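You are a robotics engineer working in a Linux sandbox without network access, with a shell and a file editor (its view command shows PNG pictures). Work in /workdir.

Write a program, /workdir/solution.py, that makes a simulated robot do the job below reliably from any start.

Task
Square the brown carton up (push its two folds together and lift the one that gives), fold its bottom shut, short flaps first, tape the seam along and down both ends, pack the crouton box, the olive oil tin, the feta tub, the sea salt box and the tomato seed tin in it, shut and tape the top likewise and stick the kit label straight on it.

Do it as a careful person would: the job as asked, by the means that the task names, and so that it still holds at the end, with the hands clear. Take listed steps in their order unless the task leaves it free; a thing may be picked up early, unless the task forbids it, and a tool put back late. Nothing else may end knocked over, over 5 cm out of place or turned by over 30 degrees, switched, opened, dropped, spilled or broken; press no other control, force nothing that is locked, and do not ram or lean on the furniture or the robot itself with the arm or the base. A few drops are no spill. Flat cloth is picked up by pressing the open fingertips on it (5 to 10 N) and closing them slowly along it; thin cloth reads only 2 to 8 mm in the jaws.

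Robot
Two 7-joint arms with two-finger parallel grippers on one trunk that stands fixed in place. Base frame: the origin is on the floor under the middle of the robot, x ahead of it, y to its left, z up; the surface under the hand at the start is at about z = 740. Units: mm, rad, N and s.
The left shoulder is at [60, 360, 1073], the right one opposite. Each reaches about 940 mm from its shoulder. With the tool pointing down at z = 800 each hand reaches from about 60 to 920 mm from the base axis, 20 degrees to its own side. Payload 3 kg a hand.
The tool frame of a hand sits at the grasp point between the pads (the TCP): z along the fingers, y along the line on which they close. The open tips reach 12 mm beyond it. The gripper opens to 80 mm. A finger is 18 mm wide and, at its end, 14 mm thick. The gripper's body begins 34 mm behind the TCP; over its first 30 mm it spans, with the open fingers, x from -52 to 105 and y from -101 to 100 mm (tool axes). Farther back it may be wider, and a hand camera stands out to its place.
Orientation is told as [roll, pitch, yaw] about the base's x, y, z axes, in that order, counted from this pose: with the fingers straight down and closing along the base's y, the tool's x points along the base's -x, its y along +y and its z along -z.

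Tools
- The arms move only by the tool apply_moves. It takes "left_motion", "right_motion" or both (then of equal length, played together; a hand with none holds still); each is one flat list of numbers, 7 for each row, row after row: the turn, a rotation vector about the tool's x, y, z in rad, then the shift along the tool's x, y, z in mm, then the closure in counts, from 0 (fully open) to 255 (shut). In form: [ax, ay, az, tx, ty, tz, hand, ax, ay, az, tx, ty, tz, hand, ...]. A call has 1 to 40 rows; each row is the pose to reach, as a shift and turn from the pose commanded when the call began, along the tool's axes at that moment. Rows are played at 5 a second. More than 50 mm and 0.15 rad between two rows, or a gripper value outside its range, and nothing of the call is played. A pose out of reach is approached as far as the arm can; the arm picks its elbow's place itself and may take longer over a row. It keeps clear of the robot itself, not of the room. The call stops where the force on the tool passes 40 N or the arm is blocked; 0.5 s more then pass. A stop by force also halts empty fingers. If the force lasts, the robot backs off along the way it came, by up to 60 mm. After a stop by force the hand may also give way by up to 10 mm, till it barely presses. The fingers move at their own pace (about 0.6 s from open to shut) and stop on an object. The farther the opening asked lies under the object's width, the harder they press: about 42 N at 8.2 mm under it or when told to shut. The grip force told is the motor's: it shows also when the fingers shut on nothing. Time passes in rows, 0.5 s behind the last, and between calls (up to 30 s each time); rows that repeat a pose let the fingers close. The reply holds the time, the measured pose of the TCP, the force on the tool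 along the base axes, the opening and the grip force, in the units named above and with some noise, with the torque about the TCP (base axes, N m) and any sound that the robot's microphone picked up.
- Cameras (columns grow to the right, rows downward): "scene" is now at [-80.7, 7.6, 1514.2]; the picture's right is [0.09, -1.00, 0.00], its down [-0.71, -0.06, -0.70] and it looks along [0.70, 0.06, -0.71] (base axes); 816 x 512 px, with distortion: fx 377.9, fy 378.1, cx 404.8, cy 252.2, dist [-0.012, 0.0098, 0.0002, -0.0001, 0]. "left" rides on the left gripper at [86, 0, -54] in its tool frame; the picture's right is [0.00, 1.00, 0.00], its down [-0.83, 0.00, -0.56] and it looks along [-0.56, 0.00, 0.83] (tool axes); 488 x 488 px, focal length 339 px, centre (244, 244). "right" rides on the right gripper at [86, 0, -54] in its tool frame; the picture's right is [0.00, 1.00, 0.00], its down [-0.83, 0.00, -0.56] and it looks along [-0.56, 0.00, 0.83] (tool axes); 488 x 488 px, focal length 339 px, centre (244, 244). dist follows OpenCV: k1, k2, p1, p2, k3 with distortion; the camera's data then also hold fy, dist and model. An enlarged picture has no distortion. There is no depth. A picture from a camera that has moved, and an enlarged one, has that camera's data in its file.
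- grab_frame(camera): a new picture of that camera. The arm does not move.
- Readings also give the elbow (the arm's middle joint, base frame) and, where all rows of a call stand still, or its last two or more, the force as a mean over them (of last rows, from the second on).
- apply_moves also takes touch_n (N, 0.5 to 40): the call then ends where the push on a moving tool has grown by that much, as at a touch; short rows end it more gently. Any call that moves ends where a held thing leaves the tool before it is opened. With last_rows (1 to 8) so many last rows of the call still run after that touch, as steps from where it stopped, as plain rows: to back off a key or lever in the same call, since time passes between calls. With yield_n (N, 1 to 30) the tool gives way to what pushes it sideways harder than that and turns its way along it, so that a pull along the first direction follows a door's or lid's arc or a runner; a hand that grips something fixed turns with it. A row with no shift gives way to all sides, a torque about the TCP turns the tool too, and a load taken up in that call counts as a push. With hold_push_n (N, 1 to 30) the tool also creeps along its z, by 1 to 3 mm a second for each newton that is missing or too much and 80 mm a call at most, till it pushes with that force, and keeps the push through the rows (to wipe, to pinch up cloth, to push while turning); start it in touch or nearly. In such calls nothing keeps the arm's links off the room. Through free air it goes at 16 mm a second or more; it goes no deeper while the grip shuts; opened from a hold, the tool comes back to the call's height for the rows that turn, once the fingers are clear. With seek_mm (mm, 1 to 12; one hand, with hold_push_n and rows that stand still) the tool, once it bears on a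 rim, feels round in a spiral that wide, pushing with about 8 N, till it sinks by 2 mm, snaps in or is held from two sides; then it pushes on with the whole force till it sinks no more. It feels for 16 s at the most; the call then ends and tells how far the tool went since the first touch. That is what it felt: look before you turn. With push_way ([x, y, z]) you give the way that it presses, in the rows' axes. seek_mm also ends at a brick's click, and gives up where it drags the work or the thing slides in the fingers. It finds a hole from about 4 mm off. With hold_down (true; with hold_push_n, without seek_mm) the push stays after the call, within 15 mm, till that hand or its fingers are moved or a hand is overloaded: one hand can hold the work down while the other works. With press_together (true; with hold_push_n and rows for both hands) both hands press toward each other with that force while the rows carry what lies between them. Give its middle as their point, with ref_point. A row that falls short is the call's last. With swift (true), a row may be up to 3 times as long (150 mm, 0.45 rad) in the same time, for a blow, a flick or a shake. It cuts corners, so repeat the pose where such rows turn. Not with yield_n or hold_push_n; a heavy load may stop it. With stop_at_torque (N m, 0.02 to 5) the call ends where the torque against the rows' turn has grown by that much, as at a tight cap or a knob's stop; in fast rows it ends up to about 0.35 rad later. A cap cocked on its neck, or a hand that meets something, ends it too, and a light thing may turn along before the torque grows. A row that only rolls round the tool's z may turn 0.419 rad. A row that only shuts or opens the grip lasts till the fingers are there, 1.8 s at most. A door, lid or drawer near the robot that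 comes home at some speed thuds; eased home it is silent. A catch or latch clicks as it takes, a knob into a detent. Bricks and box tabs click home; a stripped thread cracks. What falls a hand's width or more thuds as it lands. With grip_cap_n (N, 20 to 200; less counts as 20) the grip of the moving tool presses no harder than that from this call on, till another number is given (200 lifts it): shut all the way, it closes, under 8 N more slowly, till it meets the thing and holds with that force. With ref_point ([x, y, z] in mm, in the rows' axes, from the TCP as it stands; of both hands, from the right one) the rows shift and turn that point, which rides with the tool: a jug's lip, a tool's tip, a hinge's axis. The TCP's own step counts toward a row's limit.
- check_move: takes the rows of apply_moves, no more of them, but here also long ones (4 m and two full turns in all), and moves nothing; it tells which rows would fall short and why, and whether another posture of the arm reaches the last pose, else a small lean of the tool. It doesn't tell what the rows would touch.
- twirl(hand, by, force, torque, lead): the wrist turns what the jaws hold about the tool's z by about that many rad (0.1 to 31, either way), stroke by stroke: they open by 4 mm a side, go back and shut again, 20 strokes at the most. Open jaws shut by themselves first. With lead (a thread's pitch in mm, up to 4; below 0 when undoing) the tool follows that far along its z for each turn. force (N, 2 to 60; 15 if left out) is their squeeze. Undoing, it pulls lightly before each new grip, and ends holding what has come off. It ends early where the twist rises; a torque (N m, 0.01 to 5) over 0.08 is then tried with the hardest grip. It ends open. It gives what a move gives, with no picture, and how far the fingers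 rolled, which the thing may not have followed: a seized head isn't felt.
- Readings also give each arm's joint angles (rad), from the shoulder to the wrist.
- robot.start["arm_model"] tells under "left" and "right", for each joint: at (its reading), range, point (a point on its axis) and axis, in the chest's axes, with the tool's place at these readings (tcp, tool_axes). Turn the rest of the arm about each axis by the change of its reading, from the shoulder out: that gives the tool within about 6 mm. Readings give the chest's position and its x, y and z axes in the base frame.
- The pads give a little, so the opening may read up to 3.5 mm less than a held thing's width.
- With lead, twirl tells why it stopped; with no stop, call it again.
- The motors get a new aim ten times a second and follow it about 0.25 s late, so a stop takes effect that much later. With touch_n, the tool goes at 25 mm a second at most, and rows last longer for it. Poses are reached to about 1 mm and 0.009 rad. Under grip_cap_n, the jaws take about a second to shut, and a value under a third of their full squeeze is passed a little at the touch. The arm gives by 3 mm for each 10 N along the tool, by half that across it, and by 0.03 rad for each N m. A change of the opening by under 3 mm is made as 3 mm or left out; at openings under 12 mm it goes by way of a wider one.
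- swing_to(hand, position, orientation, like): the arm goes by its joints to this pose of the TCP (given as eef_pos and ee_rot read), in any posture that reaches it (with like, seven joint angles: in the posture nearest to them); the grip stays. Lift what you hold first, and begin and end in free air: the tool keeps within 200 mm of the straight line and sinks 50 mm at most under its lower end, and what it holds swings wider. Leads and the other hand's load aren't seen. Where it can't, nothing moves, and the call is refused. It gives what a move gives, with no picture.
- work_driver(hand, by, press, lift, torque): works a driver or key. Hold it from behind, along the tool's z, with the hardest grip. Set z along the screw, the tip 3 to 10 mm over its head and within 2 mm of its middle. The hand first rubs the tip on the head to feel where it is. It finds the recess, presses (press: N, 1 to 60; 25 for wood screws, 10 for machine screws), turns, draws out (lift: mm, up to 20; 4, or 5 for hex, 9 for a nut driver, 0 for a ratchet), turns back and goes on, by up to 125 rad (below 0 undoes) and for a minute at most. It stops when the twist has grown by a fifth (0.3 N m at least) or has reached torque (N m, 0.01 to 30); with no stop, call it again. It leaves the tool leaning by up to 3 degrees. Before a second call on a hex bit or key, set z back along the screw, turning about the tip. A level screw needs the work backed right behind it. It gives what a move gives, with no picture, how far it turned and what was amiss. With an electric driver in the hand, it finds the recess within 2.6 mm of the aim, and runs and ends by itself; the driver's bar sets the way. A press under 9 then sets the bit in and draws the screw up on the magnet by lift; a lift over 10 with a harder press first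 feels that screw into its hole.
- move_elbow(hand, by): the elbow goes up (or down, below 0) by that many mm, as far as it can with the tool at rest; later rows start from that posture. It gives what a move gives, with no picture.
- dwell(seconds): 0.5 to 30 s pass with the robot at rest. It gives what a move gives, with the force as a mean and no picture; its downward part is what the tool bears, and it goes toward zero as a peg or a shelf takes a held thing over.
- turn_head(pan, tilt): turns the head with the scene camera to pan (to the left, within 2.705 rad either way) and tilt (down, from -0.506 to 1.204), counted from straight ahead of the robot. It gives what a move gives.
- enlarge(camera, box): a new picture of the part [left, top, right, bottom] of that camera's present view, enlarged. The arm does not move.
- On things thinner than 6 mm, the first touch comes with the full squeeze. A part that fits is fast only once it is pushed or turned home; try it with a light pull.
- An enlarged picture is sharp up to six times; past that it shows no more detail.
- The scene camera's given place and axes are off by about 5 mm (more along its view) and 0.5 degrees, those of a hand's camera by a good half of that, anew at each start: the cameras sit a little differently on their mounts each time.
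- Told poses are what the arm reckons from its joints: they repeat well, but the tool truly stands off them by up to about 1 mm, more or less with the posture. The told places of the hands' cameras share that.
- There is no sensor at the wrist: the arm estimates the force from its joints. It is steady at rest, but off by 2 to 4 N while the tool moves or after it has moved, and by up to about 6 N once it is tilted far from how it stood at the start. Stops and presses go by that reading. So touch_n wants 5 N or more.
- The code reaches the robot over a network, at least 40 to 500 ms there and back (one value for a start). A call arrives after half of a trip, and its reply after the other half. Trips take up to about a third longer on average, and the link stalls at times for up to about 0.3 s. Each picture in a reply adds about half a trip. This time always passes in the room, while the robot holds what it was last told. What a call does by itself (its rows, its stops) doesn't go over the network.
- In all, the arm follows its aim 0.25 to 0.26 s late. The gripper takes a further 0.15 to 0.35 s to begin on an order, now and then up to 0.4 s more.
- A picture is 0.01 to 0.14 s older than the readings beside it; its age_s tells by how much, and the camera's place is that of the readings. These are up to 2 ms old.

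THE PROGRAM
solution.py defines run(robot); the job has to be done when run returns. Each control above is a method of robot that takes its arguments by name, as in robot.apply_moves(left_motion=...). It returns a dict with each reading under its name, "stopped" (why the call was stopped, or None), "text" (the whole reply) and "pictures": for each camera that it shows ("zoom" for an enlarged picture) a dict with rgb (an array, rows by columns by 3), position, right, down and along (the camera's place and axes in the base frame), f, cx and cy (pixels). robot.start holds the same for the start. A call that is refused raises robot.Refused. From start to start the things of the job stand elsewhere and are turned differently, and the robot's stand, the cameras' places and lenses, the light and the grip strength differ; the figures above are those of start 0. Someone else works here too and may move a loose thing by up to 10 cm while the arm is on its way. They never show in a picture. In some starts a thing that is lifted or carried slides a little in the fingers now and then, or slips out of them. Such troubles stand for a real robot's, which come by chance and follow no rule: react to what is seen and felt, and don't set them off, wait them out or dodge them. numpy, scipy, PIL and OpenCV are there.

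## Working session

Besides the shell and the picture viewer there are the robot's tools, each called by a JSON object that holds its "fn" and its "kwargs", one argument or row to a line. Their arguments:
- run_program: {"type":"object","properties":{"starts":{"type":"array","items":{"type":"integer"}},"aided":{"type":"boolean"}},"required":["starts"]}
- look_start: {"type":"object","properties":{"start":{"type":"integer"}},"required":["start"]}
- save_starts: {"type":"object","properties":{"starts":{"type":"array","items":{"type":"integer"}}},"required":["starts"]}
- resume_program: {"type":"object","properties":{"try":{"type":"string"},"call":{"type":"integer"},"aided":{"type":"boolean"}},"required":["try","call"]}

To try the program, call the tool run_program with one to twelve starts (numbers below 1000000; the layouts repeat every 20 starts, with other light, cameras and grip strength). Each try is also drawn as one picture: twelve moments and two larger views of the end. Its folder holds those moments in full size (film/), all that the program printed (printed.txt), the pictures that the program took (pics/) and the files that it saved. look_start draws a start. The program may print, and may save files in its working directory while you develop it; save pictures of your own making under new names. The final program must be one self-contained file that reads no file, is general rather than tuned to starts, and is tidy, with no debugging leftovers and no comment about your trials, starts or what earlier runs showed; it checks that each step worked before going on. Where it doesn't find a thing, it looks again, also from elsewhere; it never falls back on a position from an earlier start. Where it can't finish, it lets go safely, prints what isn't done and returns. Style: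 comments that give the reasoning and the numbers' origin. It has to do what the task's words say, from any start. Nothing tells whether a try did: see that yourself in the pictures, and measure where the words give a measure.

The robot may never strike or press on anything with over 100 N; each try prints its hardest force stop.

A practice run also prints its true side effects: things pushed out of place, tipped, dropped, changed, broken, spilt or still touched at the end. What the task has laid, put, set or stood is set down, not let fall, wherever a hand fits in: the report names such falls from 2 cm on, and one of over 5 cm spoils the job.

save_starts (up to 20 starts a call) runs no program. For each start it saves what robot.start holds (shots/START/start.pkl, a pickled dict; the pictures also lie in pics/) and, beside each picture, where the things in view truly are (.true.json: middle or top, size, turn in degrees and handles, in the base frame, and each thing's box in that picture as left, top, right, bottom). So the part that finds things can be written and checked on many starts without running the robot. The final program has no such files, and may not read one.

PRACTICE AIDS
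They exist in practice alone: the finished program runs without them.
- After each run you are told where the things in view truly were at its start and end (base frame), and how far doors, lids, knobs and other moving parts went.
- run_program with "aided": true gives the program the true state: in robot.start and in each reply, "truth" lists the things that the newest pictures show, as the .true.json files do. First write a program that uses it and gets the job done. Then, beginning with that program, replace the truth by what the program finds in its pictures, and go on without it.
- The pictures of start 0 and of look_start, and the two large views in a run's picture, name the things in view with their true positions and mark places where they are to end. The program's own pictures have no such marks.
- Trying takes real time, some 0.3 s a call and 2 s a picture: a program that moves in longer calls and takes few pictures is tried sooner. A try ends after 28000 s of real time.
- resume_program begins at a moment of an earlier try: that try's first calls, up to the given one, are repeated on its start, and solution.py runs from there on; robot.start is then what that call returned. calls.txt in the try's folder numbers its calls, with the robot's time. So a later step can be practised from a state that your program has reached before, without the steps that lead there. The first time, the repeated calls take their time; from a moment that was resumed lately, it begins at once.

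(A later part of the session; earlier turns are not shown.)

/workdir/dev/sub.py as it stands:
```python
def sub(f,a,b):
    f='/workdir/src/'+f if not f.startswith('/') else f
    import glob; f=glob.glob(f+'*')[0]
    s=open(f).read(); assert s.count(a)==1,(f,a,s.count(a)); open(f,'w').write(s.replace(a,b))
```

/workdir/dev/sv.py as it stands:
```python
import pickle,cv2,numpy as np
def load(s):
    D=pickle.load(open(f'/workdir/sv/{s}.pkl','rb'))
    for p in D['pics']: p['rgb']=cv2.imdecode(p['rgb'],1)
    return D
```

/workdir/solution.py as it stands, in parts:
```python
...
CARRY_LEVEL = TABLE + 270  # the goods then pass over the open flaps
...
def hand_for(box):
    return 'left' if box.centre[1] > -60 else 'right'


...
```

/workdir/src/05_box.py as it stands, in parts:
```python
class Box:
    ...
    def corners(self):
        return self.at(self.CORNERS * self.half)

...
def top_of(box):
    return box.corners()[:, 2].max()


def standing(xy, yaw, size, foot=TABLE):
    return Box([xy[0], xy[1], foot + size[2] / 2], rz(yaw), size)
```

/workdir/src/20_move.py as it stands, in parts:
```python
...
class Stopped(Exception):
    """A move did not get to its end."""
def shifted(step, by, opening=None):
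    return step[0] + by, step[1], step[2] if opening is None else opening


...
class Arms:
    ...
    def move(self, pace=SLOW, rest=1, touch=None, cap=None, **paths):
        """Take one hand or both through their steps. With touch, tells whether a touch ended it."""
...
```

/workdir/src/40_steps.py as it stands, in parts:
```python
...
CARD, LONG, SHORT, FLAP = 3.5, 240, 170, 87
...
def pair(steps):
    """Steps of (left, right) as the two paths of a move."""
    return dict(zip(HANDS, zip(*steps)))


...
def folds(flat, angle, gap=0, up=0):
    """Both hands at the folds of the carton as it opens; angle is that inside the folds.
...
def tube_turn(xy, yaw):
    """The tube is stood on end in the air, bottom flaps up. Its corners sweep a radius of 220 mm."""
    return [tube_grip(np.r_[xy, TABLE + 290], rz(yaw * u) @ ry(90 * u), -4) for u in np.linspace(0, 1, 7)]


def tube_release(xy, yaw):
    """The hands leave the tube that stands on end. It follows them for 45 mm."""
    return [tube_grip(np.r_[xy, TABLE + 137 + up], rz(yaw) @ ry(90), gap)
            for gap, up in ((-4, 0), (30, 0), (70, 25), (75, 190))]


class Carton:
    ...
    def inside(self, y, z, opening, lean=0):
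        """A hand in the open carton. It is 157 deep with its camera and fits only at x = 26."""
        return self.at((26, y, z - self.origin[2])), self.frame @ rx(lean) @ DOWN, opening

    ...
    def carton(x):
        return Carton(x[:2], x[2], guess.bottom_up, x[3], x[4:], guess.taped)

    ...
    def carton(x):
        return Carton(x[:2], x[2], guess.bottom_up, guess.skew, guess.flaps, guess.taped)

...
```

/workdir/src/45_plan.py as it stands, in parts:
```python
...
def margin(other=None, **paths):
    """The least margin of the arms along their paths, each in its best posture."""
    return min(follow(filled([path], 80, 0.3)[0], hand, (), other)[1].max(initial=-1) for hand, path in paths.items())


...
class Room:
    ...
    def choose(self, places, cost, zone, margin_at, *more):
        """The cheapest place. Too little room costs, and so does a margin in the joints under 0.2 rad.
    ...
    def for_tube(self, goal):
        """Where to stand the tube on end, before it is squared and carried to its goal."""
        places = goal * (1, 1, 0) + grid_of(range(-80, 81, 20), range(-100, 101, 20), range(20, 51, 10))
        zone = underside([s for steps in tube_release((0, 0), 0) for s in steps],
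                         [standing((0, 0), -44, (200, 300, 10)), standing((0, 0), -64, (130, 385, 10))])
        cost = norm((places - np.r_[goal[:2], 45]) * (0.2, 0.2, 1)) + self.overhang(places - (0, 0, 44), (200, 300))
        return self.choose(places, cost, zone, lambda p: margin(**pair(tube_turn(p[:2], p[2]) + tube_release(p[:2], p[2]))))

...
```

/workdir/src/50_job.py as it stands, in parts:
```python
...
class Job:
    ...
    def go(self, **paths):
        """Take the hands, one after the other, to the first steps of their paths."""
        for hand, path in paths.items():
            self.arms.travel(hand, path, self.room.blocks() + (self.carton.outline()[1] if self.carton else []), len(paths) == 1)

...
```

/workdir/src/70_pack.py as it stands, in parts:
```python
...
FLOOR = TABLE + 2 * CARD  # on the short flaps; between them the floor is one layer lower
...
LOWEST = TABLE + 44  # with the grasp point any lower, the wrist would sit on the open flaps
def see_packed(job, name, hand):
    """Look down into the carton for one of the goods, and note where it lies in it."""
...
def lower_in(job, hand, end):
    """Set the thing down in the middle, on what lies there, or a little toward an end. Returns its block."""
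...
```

```bash
cd /workdir && cat dev/harness.py dev/build.py dev/plan_all.py dev/ck.py dev/v0.py dev/lg; cat py
```

```text
# ======== dev harness ========
import pickle as _pk, zlib as _z, base64 as _b64, sys as _sys, types as _ty, io as _io, traceback as _tb, time as _tm
class _Proxy:
    def __init__(s, robot, calls):
        s._r, s.calls, s.start, s.Refused, s.truth, s.refused = robot, calls, robot.start, robot.Refused, {}, 0
        s.note(robot.start); s.log = open('log.txt', 'w')
    def note(s, r):
        T = r.get('truth') or []
        if isinstance(T, dict): T = T.get('things', T)
        s.new = {t['name']: t for t in T}; s.truth.update(s.new)
    was = {}
    def changes(s, r):
        out = ''
        for n, t in s.new.items():
            if n not in (*GOODS, 'brown carton', 'green tape gun', 'kit label'): continue
            p, where, a = np.array(t['centre']), 'at', np.array([t['yaw'], t['tilt']], float)
            for h in HANDS:
                if h + '_eef_pos' in r and r[h + '_finger_force'] > 5 and n != 'brown carton' and len(_J.arms.load[h]) and norm(p - r[h + '_eef_pos']) < (70 if n in ('green tape gun', 'kit label') else 40):
                    R = Rotation.from_euler('xyz', r[h + '_ee_rot']).as_matrix() @ DOWN
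                    p, where = (p - r[h + '_eef_pos']) @ R, 'IN' + h[0]
                    if n == 'green tape gun': p = np.r_[p, (np.array(t['handles'][0]) - r[h + '_eef_pos']) @ R]
            if where == 'at' and 'left_eef_pos' not in r and s.was.get(n, ('at',))[0] != 'at': continue
            o = s.was.get(n)
            if o is None or o[0] != where or norm(o[1] - p) > (3.5 if where == 'at' else 2.8) or (where == 'at' and np.abs(wrap(a - o[2])).max() > 2.5):
                out += f" [{n.split()[-2]} {where} {_f(p)} y{a[0]:.0f} t{a[1]:.0f}" + (f" d{norm(o[1] - p):.0f}" if o and o[0] == where else '') + ']'; s.was[n] = where, p, a
        return out
    def __getattr__(s, name):
        f = getattr(s._r, name)
        def g(**kw):
            try: r = f(**kw)
            except s.Refused as e:
                s.refused += 1; s.calls += REFUSED_COUNTS; print('refused', name, str(e)[:100], file=s.log); raise
            s.calls += 1; s.note(r)
            fr = _sys._getframe(1); chain = []
            while fr and fr.f_code.co_name != 'run': chain.append(fr.f_code.co_name); fr = fr.f_back
            t = f"{s.calls} {'<'.join(c for c in chain if c[0] != '<')} "
            if 'left_eef_pos' in r and name != 'grab_frame':
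                t += f"t{r['time']} " + ' '.join(f"{h[0]}:{_f(r[h+'_eef_pos'])} F {_f(r[h+'_ft_force'])} o{r[h+'_opening']:.0f}" for h in HANDS)
            t += ' '.join(' ' + l for l in r.get('text', '').split('\n') if l.startswith('heard') or 'fall short' in l) + (' STOP ' + r['stopped'][:110] if r.get('stopped') else '')
            print(t + s.changes(r), file=s.log, flush=True)
            return r
        return g
REFUSED_COUNTS = 0
def _f(v, d=0): return ' '.join(f'%.{d}f' % x for x in v)
def true_carton():
    T = _P.truth; t = T.get('brown carton')
    if not t: return ''
    a = {''.join(w[0] for w in n.split()[2:]): round(v['now']) for n, v in T.items() if 'now' in v and abs(v['now']) > 0.5}
    return f"TRUE C {_f(t['centre'])} y{t['yaw']:.0f} t{t['tilt']} " + ' '.join(f'{k}={v}' for k, v in sorted(a.items()))
def true_gun():
    t = _P.truth['green tape gun']; o, G = gun_at(_J.arms.pose('right'), _J.grip['right'])
    note('gun off', _f((np.array(t['centre']) - o) @ G - (-141.5, 49.5, 0), 1), '| handle', _f((np.array(t['handles'][0]) - o) @ G - (-234, 32.7, 0), 1), 'green tape gun' in _P.new)
def snap(name): pass
def note(*a):
    if not QUIET or str(a[0]).startswith('FAILED'): print(*a)
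    print('#', *a, file=_P.log, flush=True)
QUIET = True
def film(name, P, r=200):
    c = _J.eyes.wide; u = c.project(np.array(P, float)); k = r * c.f / norm(np.array(P) - c.eye)
    p = _P.enlarge(camera='scene', box=[int(v) for v in np.r_[np.clip(u - k * np.array([1.6, 1]), 0, c.size), np.clip(u + k * np.array([1.6, 1]), 0, c.size)]])
    cv2.imwrite(f'f{_P.calls:04d}_{name}.png', p['pictures']['zoom']['rgb'][..., ::-1])
_mod = _ty.ModuleType('sol'); _sys.modules['sol'] = _mod
for _n, _c in list(globals().items()):
    if isinstance(_c, type) and _c.__module__ == __name__: _c.__module__ = 'sol'; setattr(_mod, _n, _c)
class _Pickler(_pk.Pickler):
    def persistent_id(s, o):
        if isinstance(o, _Proxy): return 'robot'
        if isinstance(o, dict) and 'pictures' in o: return 'reading'
        if isinstance(o, np.ndarray) and o.size > 100000: return 'none'
class _Unpickler(_pk.Unpickler):
    def persistent_load(s, k): return {'robot': _P, 'reading': _P.start, 'none': None}[k]
_VIEWS = open('views.pk', 'wb'); _view = Eyes.view; _STAGE = ['']
def _saving(self, picture, camera):
    v = _view(self, picture, camera)
    _pk.dump(dict(rgb=cv2.imencode('.png', v.rgb[..., ::-1])[1], f=v.f, cx=v.centre[0], cy=v.centre[1], position=v.told[0], right=v.told[1][:, 0], down=v.told[1][:, 1], along=v.told[1][:, 2], tag=camera,
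                       screen=cv2.imencode('.png', v.screen.astype(np.uint8))[1], call=_P.calls, stage=_STAGE[0], truth=dict(_P.truth), new=list(_P.new), poses={h: (*self.arms.pose(h), self.arms.opening(h)) for h in HANDS},
                       carton=_J.carton and dict(_J.carton.__dict__)), _VIEWS); _VIEWS.flush()
    return v
Eyes.view = _saving
def run(robot):
    global _P, _J
    _t0 = _tm.time()
    st = _pk.loads(_z.decompress(_b64.b64decode(STATE))) if STATE else None
    _P = _Proxy(robot, st['calls'] if st else 0)
    _J = job = _Unpickler(_io.BytesIO(st['job'])).load() if st else Job(_P)
    names = 'survey square_up stand_square shut_bottom tape_bottom turn_upright pack shut_top tape_top stick_label'.split()
    if st: _P.truth.update(st['truth']); job.__dict__ = {**Job(_P).__dict__, **job.__dict__}
    try:
        for i, (stage, _) in enumerate(STAGES):
            if st and i < names.index(st['stage']): continue
            _STAGE[0] = names[i]
            f = _io.BytesIO(); _Pickler(f).dump(job)
            _pk.dump(dict(calls=_P.calls, stage=names[i], job=f.getvalue(), truth=_P.truth), open(f'ck_{names[i]}.pkl', 'wb'))
            if names[i] == UNTIL: break
            print('#####', names[i], file=_P.log, flush=True)
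            job.attempt(globals()[stage.__name__])
        else: print('ALL DONE')
    except Exception as e:
        note('FAILED in', _STAGE[0], 'call', _P.calls, repr(e)[:300], [f'{f.name}:{f.lineno}' for f in _tb.extract_tb(e.__traceback__)[1:]])
        try: film('fail', [550, -30, 850], 330)
        except Exception: pass
    finally:
        _pk.dump(dict(mounts=job.eyes.mounts, tints=job.eyes.tints), open('views.pkl', 'wb'))
        print('calls', _P.calls, 'refused', _P.refused, 't', job.arms.reading['time'], 'wall %.0f' % (_tm.time() - _t0))
"""build.py [--final] [--from RUN_DIR STAGE] [--until STAGE] [--extra FILE] [--set PYTHON]"""
import sys,glob,base64,zlib,pickle
a=sys.argv[1:]; opt=lambda k,n=1:a[a.index(k)+1:a.index(k)+1+n] if k in a else None
s=''.join(open(f).read() for f in sorted(glob.glob('/workdir/src/*.py')))
if '--final' in a: s=''.join(l for l in s.splitlines(True) if not l.rstrip().endswith('# DEV'))
else:
    state=None
    if opt('--from',2):
        run,stage=opt('--from',2); d=glob.glob(f'/workdir/runs/{run}*')[0]; raw=open(f'{d}/ck_{stage}.pkl','rb').read()
        state=base64.b64encode(zlib.compress(raw)).decode(); print('resume',d.split('/')[-1],'call',pickle.loads(raw)['calls'])
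    s+=f'\nSTATE={state!r}\nUNTIL={(opt("--until") or [None])[0]!r}\n'+open('/workdir/dev/harness.py').read()
    if opt('--extra'): s+='\n'+open(opt('--extra')[0]).read()
    if opt('--set'): s+='\n'+opt('--set')[0]+'\n'
compile(s,'solution.py','exec'); open('/workdir/solution.py','w').write(s)
from ck import *
import time,os
G=src(); globals().update(G); f=lambda v:' '.join('%.0f'%x for x in v)
for s in map(int,sys.argv[1:]):
    run=[r for r in sorted(glob.glob(f'/workdir/runs/0[78]*_start{s}')) if os.path.exists(r+'/ck_square_up.pkl')][-1].split('/')[-1]
    job,T=job_of(G,run,'square_up'); t=time.time()
    flat, room = job.seen['flat carton'], job.room.without('flat carton')
    sq = room.for_squaring(flat); room = room.without(*sq.hinder)
    h, before, after = room.for_turning()
    tube = room.without(*before.hinder, *after.hinder).for_tube(before.place)
    print(s,h,*[f'[{f(c.place)}] {c.cost:.0f} {[n.split()[-2] for n in c.hinder] or ""}' for c in (sq,before,after,tube)],'tm %.2f %.2f'%tuple(taping_margin(Carton(c.place[:2],c.place[2],b)) for c,b in ((before,True),(after,False))),'%.0fs'%(time.time()-t),flush=True)
import sys,types,pickle,io,glob
from v0 import *
def job_of(G,run,stage):
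    m=types.ModuleType('sol'); m.__dict__.update(G); sys.modules['sol']=m
    st=pickle.load(open(f'/workdir/runs/{run}/ck_{stage}.pkl','rb'))
    class U(pickle.Unpickler):
        def persistent_load(s,k): return None
    G.update(note=print,_f=lambda v,d=0:' '.join(f'%.{d}f'%x for x in v))
    return U(io.BytesIO(st['job'])).load(),st['truth']
import sys,time,pickle,glob,numpy as np,cv2
sys.path.insert(0,'/workdir/dev')
from sv import load
def src(*names):
    G={'__name__':'sol'}
    for n in names or ['']:
        for f in sorted(glob.glob(f'/workdir/src/{n}*.py')): exec(compile(open(f).read(),f,'exec'),G)
    return G
TR=pickle.load(open('/workdir/sv/truths.pkl','rb'))
def unpack(G,p):
    p=dict(p); p['rgb']=cv2.imdecode(p['rgb'],1)[...,::-1]; v=G['View'](p,p['tag']); v.screen=cv2.imdecode(p["screen"],0); v.info=p; return v
def views(G,s,cal=True):
    P=load(s)['pics'][1:]; E=pickle.load(open('/workdir/sv/cal.pkl','rb'))[s]
    V=[G['View'](p,p['tag'] if p['tag'] in ('left','right') else 'scene') for p in P]
    for v in V:
        v.mount(E[v.camera])
        if v.camera!='scene': v.screen[335:,:125]=1; v.screen[335:,363:]=1
    t=G['tints'](V); G['TINT']=t
    return [v.tint(t[v.camera]) for v in V]
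def flat_truth(T):
    t=T['brown carton']; a=np.radians(t['yaw']); return np.array(t['centre'][:2])+85*np.array([np.cos(a),np.sin(a)]),t['yaw']+90
def run_views(G,run,sel=lambda p:True):
    d=sorted(glob.glob(f'/workdir/runs/{run}*'))[0]; D=pickle.load(open(d+'/views.pkl','rb'))
    if 'views' not in D:
        D['views']=[]; f=open(d+'/views.pk','rb')
        while f.peek(1): D['views'].append(pickle.load(f))
    return [unpack(G,p).mount(D['mounts'][p['tag']]).tint(D['tints'][p['tag']]) for p in D["views"] if sel(p)]
def carton_of(G,v):
    k=v.info['carton']; return G['Carton'](k['xy'],k['yaw'],k['bottom_up'],k['skew'],k['flaps'],k.get('taped',False))
def show(G,v,c=None,h=300,E=None,P=()):
    im=masked(v)
    if E is None: E,P=(c or carton_of(G,v)).outline()
    for e in E:
        p=np.linspace(e[0],e[1],12); p=p[v.shows(p,P)]
        for u in v.project(p): cv2.circle(im,(int(u[0]*8-4),int(u[1]*8-4)),10,(255,255,0),-1,cv2.LINE_AA,3)
    return fitw(im,h)
def crop(v,P,edges=None,r=60,out=190,col=(255,255,0),more=None):
    uv=v.project(P); k=r*v.f/np.linalg.norm(P-v.eye); z=out/(2*k)
    M=np.array([[z,0,out/2-z*(uv[0]-.5)-.5],[0,z,out/2-z*(uv[1]-.5)-.5]]); im=cv2.warpAffine(masked(v),M,(out,out),flags=cv2.INTER_CUBIC)
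    for E,c in ((edges,col),(more,(255,0,255))):
        if E is not None:
            for e in E:
                p=e[0]+(e[1]-e[0])*np.linspace(0,1,max(2,int(np.linalg.norm(e[1]-e[0])*out/r/16)))[:,None]
                for u in (v.project(p)-uv)*z+out/2-.5: cv2.circle(im,(int(round(u[0]*8)),int(round(u[1]*8))),6,c,-1,cv2.LINE_AA,3)
    return im
def masked(v):
    im=v.rgb[...,::-1].copy(); m=v.screen.astype(np.uint8); im[cv2.dilate(m,np.ones((3,3)))>m]=(0,0,255); return im
def sheet(rows,f='/tmp/a.png'):
    w=max(sum(t.shape[1] for t in r) for r in rows)
    cv2.imwrite(f,np.vstack([np.pad(np.hstack(r),((0,0),(0,w-np.hstack(r).shape[1]),(0,0))) for r in rows]))
def fitw(im,h): return cv2.resize(im,(im.shape[1]*h//im.shape[0],h),interpolation=cv2.INTER_AREA)
#!/bin/bash
# lg RUN FROM TO : log lines by call number, shortened
awk -v a=$2 -v b=$3 '{ if ($1+0>0) n=$1+0; if (n>=a && n<=b) print }' /workdir/runs/$1/log.txt | sed -E 's/<(shut|tape)_(bottom|top)//; s/<(shut|tape|pack|square_up|stick_label) / /; s/^([0-9]+) move</\1 /; s/travel<go</go</; s/ t([0-9]+)\.[0-9]/ t\1/' | cut -c1-${4:-210}
#!/bin/bash
PYTHONPATH=/workdir/dev:$PYTHONPATH exec python "$@"
```

```bash
cd /workdir && cat > /tmp/p.py <<'EOF'
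from sub import sub
sub('75_', "if quality < 0.5 or abs(x[2]) > 5:", "if quality < 0.4 or abs(x[2]) > 5:")
sub('70_', '''def push_to_end(job, hand, end, box):''', '''def reaching_in(c, level, end):
    """The way of a hand into the carton, with the leans that it needs there for a thing that goes to an end."""
    return ([c.inside(0, CARRY_LEVEL, 0), c.inside(0, level, 0)]
            + [c.inside(end * 20, level, 0, end * 9), c.inside(-end * 26, LOWEST, 0, -end * 10)] * abs(end))


def push_to_end(job, hand, end, box):''')
sub('70_', '''    if not arms.move(touch=9, **{hand: [c.inside(-end * 26, LOWEST, 0, -end * 10)]}):
        last''', '''    if arms.move(touch=9, **{hand: [c.inside(-end * 26, LOWEST, 0, -end * 10)]}):
        # There is no room behind it, so the fingertips draw it along by its top.
        arms.move(6, **{hand: [shifted(arms.aim[hand], c.frame @ (0, end * y, -2)) for y in (0, 35)]})
    else:
        last''')
sub('70_', '''        arms.move(6, **{hand: [c.inside(0, LOWEST + 5, 60)]})
    return standing((26, end * (LONG / 2 - 4 - width / 2)), 0, 2 * box.half, FLOOR)
''', '''        arms.move(6, **{hand: [c.inside(0, LOWEST + 5, 60)]})
''')
sub('70_', "{hand: [c.inside(0, CARRY_LEVEL, 0), c.inside(0, level, 0)]})", "{hand: reaching_in(c, level, end)})")
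sub('70_', '''    """Pack one of the goods, unless it is there already, and see that it lies where it should."""
    arms, hand = job.arms, hand_for(job.seen[name])
''', '''    """Pack one of the goods, unless it is there already, and see that it lies where it should."""
    def settle(box):
        if end:
            push_to_end(job, hand, end, box)
        arms.move(20, **{hand: [job.carton.inside(0, z, arms.aim[hand][2]) for z in (top_of(box) + 30, CARRY_LEVEL)]})
        if not see_packed(job, name, hand):
            raise Stopped(f'the {name} is not in the carton')

    arms, hand = job.arms, hand_for(job.seen[name])
''')
sub('70_', '''        box = lower_in(job, hand, end)
        if end:
            box = push_to_end(job, hand, end, box)
        arms.move(20, **{hand: [job.carton.inside(0, z, arms.aim[hand][2]) for z in (top_of(box) + 30, CARRY_LEVEL)]})
        if not see_packed(job, name, hand):
            raise Stopped(f'the {name} is not in the carton')
''', '''        settle(lower_in(job, hand, end))
    for _ in range(3 * abs(end)):
        if (end * job.packed[name].corners()[:, 1]).min() < 50:  # the open jaws will need that room in the middle
            job.go(**{hand: reaching_in(job.carton, LOWEST, end)})
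            settle(job.packed[name])
''')
sub('40_', '''class Carton:
''', '''def erecting(flat, tube):
    """The whole way of the hands from the flat carton to the tube on end; the arms keep their posture on it."""
    return ([folds(flat, angle) for angle in (2, 55, 90, 126)]
            + tube_turn(tube[:2], tube[2]) + tube_release(tube[:2], tube[2]))


class Carton:
''')
sub('45_', "lambda p: margin(**pair([folds(p, angle) for angle in (2, 55, 90, 126)])),", "lambda p: margin(**pair(erecting(p, (570, -20, 40)))),")
sub('45_', "def for_tube(self, goal):", "def for_tube(self, flat, goal):")
sub('45_', "lambda p: margin(**pair(tube_turn(p[:2], p[2]) + tube_release(p[:2], p[2]))))", "lambda p: margin(**pair(erecting(flat, p))))")
sub('60_', ".for_tube(before.place)", ".for_tube(squaring.place, before.place)")
sub('60_', '''        job.go(**pair([folds(flat, 2, 8, 110)] + [folds(flat, angle) for angle in (2, 55, 90, 126)]
                      + tube_turn(xy, yaw) + tube_release(xy, yaw)))''', '''        job.go(**pair([folds(flat, 2, 8, 110)] + erecting(flat, job.tube_place)))''')
EOF
./py /tmp/p.py
sed -i "s/for_tube(before.place)/for_tube(sq.place, before.place)/; s/'%.0fs'%(time.time()-t)/'em %.2f'%margin(**pair(erecting(sq.place,tube.place))),'slide %.0f'%norm((sq.place-flat)*(1,1,2)),'%.0fs'%(time.time()-t)/" dev/plan_all.py
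nproc; (./py dev/plan_all.py 0 1 2 23 4 5 6 7 8 9 & ./py dev/plan_all.py 10 11 12 13 14 15 16 17 18 19; wait) 2>&1 | sort -n
```

```text
2
0 850 [641 32 8] 924  [590 0 25] 5  [610 0 20] 5  [630 -40 20] 63  tm 0.24 0.20 em 0.14 slide 63 19s
1 850 [547 52 8] 1005  [570 60 15] 19  [550 20 25] 35  [510 60 30] 893  tm 0.23 0.16 em -0.18 slide 21 34s
2 850 [508 -50 8] 1042  [590 20 20] 7  [570 -60 15] 59  [550 0 20] 691  tm 0.21 0.13 em -0.10 slide 47 26s
4 880 [459 -80 8] 1089  [530 -80 30] 34  [490 20 25] 536 ['feta', 'crouton'] [450 -60 20] 825  tm 0.20 0.09 em -0.15 slide 43 50s
5 850 [510 33 8] 1033  [550 80 20] 21  [530 80 15] 40  [530 80 30] 852  tm 0.23 0.18 em -0.17 slide 72 29s
6 850 [498 28 8] 1124 ['crouton'] [550 40 30] 19  [550 40 30] 29  [510 100 40] 966  tm 0.21 0.18 em -0.21 slide 58 37s
7 850 [496 181 25] 1144 ['oil', 'crouton'] [590 20 25] 8  [570 60 25] 16  [610 40 30] 593  tm 0.23 0.20 em -0.07 slide 140 21s
8 850 [553 -81 0] 910  [550 -80 35] 31  [610 -20 25] 6  [610 -80 20] 28  tm 0.22 0.21 em 0.23 slide 28 36s
9 850 [555 110 8] 1209 ['crouton'] [570 60 25] 16  [550 120 25] 33  [590 100 20] 142  tm 0.25 0.19 em 0.08 slide 44 20s
10 865 [602 -200 0] 1137 ['seed', 'feta'] [590 0 25] 5  [610 0 20] 105 ['oil'] [550 -60 40] 389  tm 0.24 0.20 em 0.07 slide 146 26s
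11 850 [420 0 8] 1231 ['crouton'] [510 -60 30] 32  [510 20 25] 97  [490 40 20] 1060 ['salt'] tm 0.19 0.12 em -0.20 slide 26 40s
12 850 [619 -29 0] 887  [590 -20 25] 17  [610 -20 25] 6  [610 -20 20] 383  tm 0.18 0.21 em 0.01 slide 0 24s
13 865 [470 -80 0] 1078 ['crouton'] [530 -80 30] 25  [530 0 25] 77  [550 -100 30] 772  tm 0.20 0.11 em -0.14 slide 0 49s
14 850 [398 -24 2] 1181  [530 -60 35] 27  [590 -40 30] 38  [450 0 20] 977  tm 0.21 0.16 em -0.19 slide 40 55s
15 850 [506 -86 0] 999  [630 40 15] 17  [650 -20 25] 15  [610 -20 20] 433  tm 0.32 0.24 em -0.00 slide 86 24s
16 850 [589 -25 4] 928  [590 -20 25] 16  [610 -20 20] 7  [610 -120 30] 163  tm 0.18 0.20 em 0.08 slide 45 23s
17 850 [502 -34 8] 1074 ['feta'] [590 0 25] 5  [610 0 20] 5  [530 40 20] 616  tm 0.24 0.20 em -0.07 slide 42 25s
18 850 [629 40 0] 1133 ['crouton', 'feta'] [610 0 25] 6  [590 20 25] 8  [610 100 20] 576  tm 0.22 0.20 em -0.05 slide 41 18s
19 850 [500 159 0] 1038  [590 40 25] 11  [630 40 25] 16  [570 140 20] 203  tm 0.26 0.25 em 0.07 slide 45 20s
23 850 [501 3 8] 1023  [570 20 30] 15  [570 20 30] 21  [490 60 30] 819  tm 0.21 0.19 em -0.15 slide 29 31s
```

```bash
cd /workdir && cat > /tmp/p.py <<'EOF'
from sub import sub
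sub('45_', "lambda p: margin(**pair(erecting(p, (570, -20, 40)))),", "lambda p: margin(**pair([folds(p, angle) for angle in (2, 55, 90, 126)])),")
sub('45_', "        return self.choose(places, cost, zone, lambda p: margin(**pair(erecting(flat, p))))", '''
        def margin_at(p):
            """On so long a way the robot shifts its elbows by itself, which gains it some 0.25 rad."""
            way = erecting(flat, p)
            return min(margin(**pair(way[4:])), margin(**pair(way)) + 0.25)

        return self.choose(places, cost, zone, margin_at)''')
sub('20_', "margin.max(initial=-1) < -0.2:", "margin.max(initial=-1) < -0.3:")
EOF
./py /tmp/p.py
(./py dev/plan_all.py 0 1 2 23 4 5 6 7 8 9 & ./py dev/plan_all.py 10 11 12 13 14 15 16 17 18 19; wait) 2>&1 | sort -n
```

```text
0 850 [601 32 8] 66  [590 0 25] 5  [610 0 20] 5  [610 -40 30] 17  tm 0.24 0.20 em 0.09 slide 49 11s
1 850 [547 32 0] 41  [570 60 15] 19  [550 20 25] 35  [510 60 30] 209  tm 0.23 0.16 em -0.19 slide 36 25s
2 850 [528 -30 0] 148 ['crouton'] [590 20 20] 7  [530 60 30] 37  [530 20 30] 53  tm 0.21 0.18 em -0.11 slide 60 25s
4 880 [439 -100 8] 189  [530 -80 30] 34  [490 20 25] 536 ['feta', 'crouton'] [470 -100 20] 177  tm 0.20 0.09 em -0.18 slide 33 39s
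5 850 [510 33 -8] 82  [550 80 20] 21  [530 80 15] 40  [510 80 20] 27  tm 0.23 0.18 em -0.05 slide 78 18s
6 850 [518 88 8] 265 ['salt', 'crouton'] [590 0 25] 5  [610 0 20] 5  [590 0 20] 25  tm 0.24 0.20 em 0.03 slide 117 15s
7 850 [496 101 0] 154 ['crouton'] [590 20 25] 8  [570 60 25] 16  [590 60 20] 26  tm 0.23 0.20 em 0.01 slide 79 10s
8 850 [553 -81 0] 39  [550 -80 35] 31  [610 -20 25] 6  [550 -120 40] 9  tm 0.22 0.21 em 0.01 slide 28 26s
9 850 [555 110 8] 243 ['crouton'] [570 60 25] 16  [550 120 25] 33  [570 80 20] 25  tm 0.25 0.19 em -0.03 slide 44 11s
10 865 [622 -200 0] 270 ['seed', 'feta'] [590 0 25] 5  [610 0 20] 105 ['oil'] [550 -40 40] 212  tm 0.24 0.20 em 0.04 slide 126 24s
11 850 [340 0 0] 455  [510 -60 30] 32  [510 20 25] 106  [430 -60 40] 843  tm 0.19 0.12 em -0.41 slide 82 43s
12 850 [659 -29 0] 42  [590 -20 25] 17  [610 -20 25] 6  [610 -20 30] 16  tm 0.18 0.21 em 0.02 slide 40 13s
13 865 [430 -100 8] 198 ['crouton'] [530 -80 30] 25  [530 0 25] 77  [550 -120 30] 64  tm 0.20 0.11 em -0.13 slide 47 43s
14 850 [458 56 -8] 361 ['crouton'] [530 -60 35] 27  [550 20 25] 35  [530 40 30] 146 ['feta'] tm 0.21 0.16 em -0.08 slide 85 63s
15 850 [526 -66 0] 65  [630 40 15] 17  [650 -20 25] 15  [610 -20 30] 23  tm 0.32 0.24 em -0.06 slide 64 13s
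16 850 [589 -25 4] 59  [590 -20 25] 16  [610 -20 20] 7  [610 -40 30] 16  tm 0.18 0.20 em -0.02 slide 45 11s
17 850 [542 -14 0] 152 ['feta'] [590 0 25] 5  [610 0 20] 5  [610 0 20] 25  tm 0.24 0.20 em 0.02 slide 72 14s
18 850 [589 40 8] 150 ['crouton'] [610 0 25] 6  [590 20 25] 8  [570 80 20] 36  tm 0.22 0.20 em -0.06 slide 57 10s
19 850 [520 119 0] 16  [590 40 25] 11  [630 40 25] 16  [550 80 30] 19  tm 0.26 0.25 em -0.05 slide 0 9s
23 850 [441 -37 18] 151  [570 20 30] 15  [570 20 30] 21  [570 -80 30] 180  tm 0.21 0.19 em -0.18 slide 63 20s
```

```bash
cd /workdir && cat > /tmp/p.py <<'EOF'
from sub import sub
sub('45_', "lambda p: margin(**pair([folds(p, angle) for angle in (2, 55, 90, 126)])),", "lambda p: erecting_margin(p, (590, 0, 25)),")
sub('45_', '''
        def margin_at(p):
            """On so long a way the robot shifts its elbows by itself, which gains it some 0.25 rad."""
            way = erecting(flat, p)
            return min(margin(**pair(way[4:])), margin(**pair(way)) + 0.25)

        return self.choose(places, cost, zone, margin_at)''', "        return self.choose(places, cost, zone, lambda p: erecting_margin(flat, p))")
sub('45_', '''def taping_margin(c):''', '''def erecting_margin(flat, tube):
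    """Opening the tube and standing it on end are one long way, on which the robot gains 0.3 rad by shifting its elbows."""
    way = erecting(flat, tube)
    return min(margin(**pair(way[:4])), margin(**pair(way[4:])), margin(**pair(way)) + 0.3)


def taping_margin(c):''')
EOF
./py /tmp/p.py; grep -h "# plan" runs/0[78]*_start11/log.txt runs/0[78]*_start31/log.txt | tail -3
(./py dev/plan_all.py 0 1 2 23 4 5 6 7 8 9 & ./py dev/plan_all.py 10 11 12 13 14 15 16 17 18 19; wait) 2>&1 | sort -n
```

```text
# plan [400 0 -8] 48  [570 -60 20] 3  [570 -60 20] 3  [610 -60 30] 17  flat 420 20 0
# plan [402 2 -8] 43  [570 -60 20] 3  [570 -60 20] 3  [610 -60 30] 17  flat 402 2 -8
# plan [400 0 -8] 48  [550 -60 15] 8  [530 -60 25] 18  [470 -60 30] 22  flat 420 20 0
0 850 [601 32 8] 70  [590 0 25] 5  [610 0 20] 5  [610 -40 30] 17  tm 0.24 0.20 em 0.09 slide 49 12s
1 850 [547 32 0] 61  [570 60 15] 19  [550 20 25] 35  [510 60 30] 72  tm 0.23 0.16 em -0.19 slide 36 25s
2 850 [528 -30 0] 174 ['crouton'] [590 20 20] 7  [530 60 30] 37  [530 20 30] 23  tm 0.21 0.18 em -0.11 slide 60 30s
4 880 [399 -100 8] 214  [530 -80 30] 34  [490 20 25] 536 ['feta', 'crouton'] [510 -120 30] 176  tm 0.20 0.09 em -0.22 slide 33 47s
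5 850 [510 33 -8] 82  [550 80 20] 21  [530 80 15] 40  [530 80 30] 44  tm 0.23 0.18 em -0.05 slide 78 25s
6 850 [518 28 -8] 285 ['salt', 'crouton'] [590 0 25] 5  [610 0 20] 5  [570 0 30] 45  tm 0.24 0.20 em -0.14 slide 84 29s
7 850 [496 101 0] 158 ['crouton'] [590 20 25] 8  [570 60 25] 16  [590 60 20] 26  tm 0.23 0.20 em 0.01 slide 79 11s
8 850 [593 -61 8] 48  [550 -80 35] 31  [610 -20 25] 6  [550 -80 40] 5  tm 0.22 0.21 em -0.07 slide 62 25s
9 850 [555 110 8] 250 ['crouton'] [570 60 25] 16  [550 120 25] 33  [530 40 30] 19  tm 0.25 0.19 em -0.10 slide 44 10s
10 865 [622 -200 0] 270 ['feta', 'seed'] [590 0 25] 5  [610 0 20] 105 ['oil'] [550 -40 40] 212  tm 0.24 0.20 em 0.04 slide 126 25s
11 850 [440 20 8] 477 ['crouton'] [510 -60 30] 32  [510 20 25] 97  [430 0 20] 405  tm 0.19 0.12 em -0.25 slide 26 45s
12 850 [659 -29 0] 42  [590 -20 25] 17  [610 -20 25] 6  [590 -20 30] 15  tm 0.18 0.21 em -0.05 slide 40 14s
13 850 [530 -100 0] 220  [530 -80 30] 25  [550 -40 30] 165  [550 -120 30] 38  tm 0.20 0.07 em -0.10 slide 63 43s
14 850 [458 56 -8] 361 ['crouton'] [530 -60 35] 27  [550 20 25] 35  [470 20 30] 281  tm 0.21 0.16 em -0.23 slide 85 79s
15 850 [526 -66 0] 89  [630 40 15] 17  [650 -20 25] 15  [610 -20 30] 20  tm 0.32 0.24 em -0.06 slide 64 12s
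16 850 [589 -25 4] 59  [590 -20 25] 16  [610 -20 20] 7  [610 -40 30] 16  tm 0.18 0.20 em -0.02 slide 45 11s
17 850 [562 -14 1] 168 ['feta'] [590 0 25] 5  [610 0 20] 5  [590 0 20] 25  tm 0.24 0.20 em 0.04 slide 85 22s
18 850 [589 40 8] 150 ['crouton'] [610 0 25] 6  [590 20 25] 8  [570 60 20] 29  tm 0.22 0.20 em -0.09 slide 57 10s
19 850 [520 119 0] 16  [590 40 25] 11  [630 40 25] 16  [570 40 30] 32  tm 0.26 0.25 em -0.10 slide 0 13s
23 850 [461 3 18] 213  [570 20 30] 15  [570 20 30] 21  [570 -80 30] 124  tm 0.21 0.19 em -0.18 slide 45 35sgrep: runs/0[78]*_start31/log.txt: No such file or directory
```

```bash
cd /workdir && ./py dev/build.py
```

```text
(no output)
```

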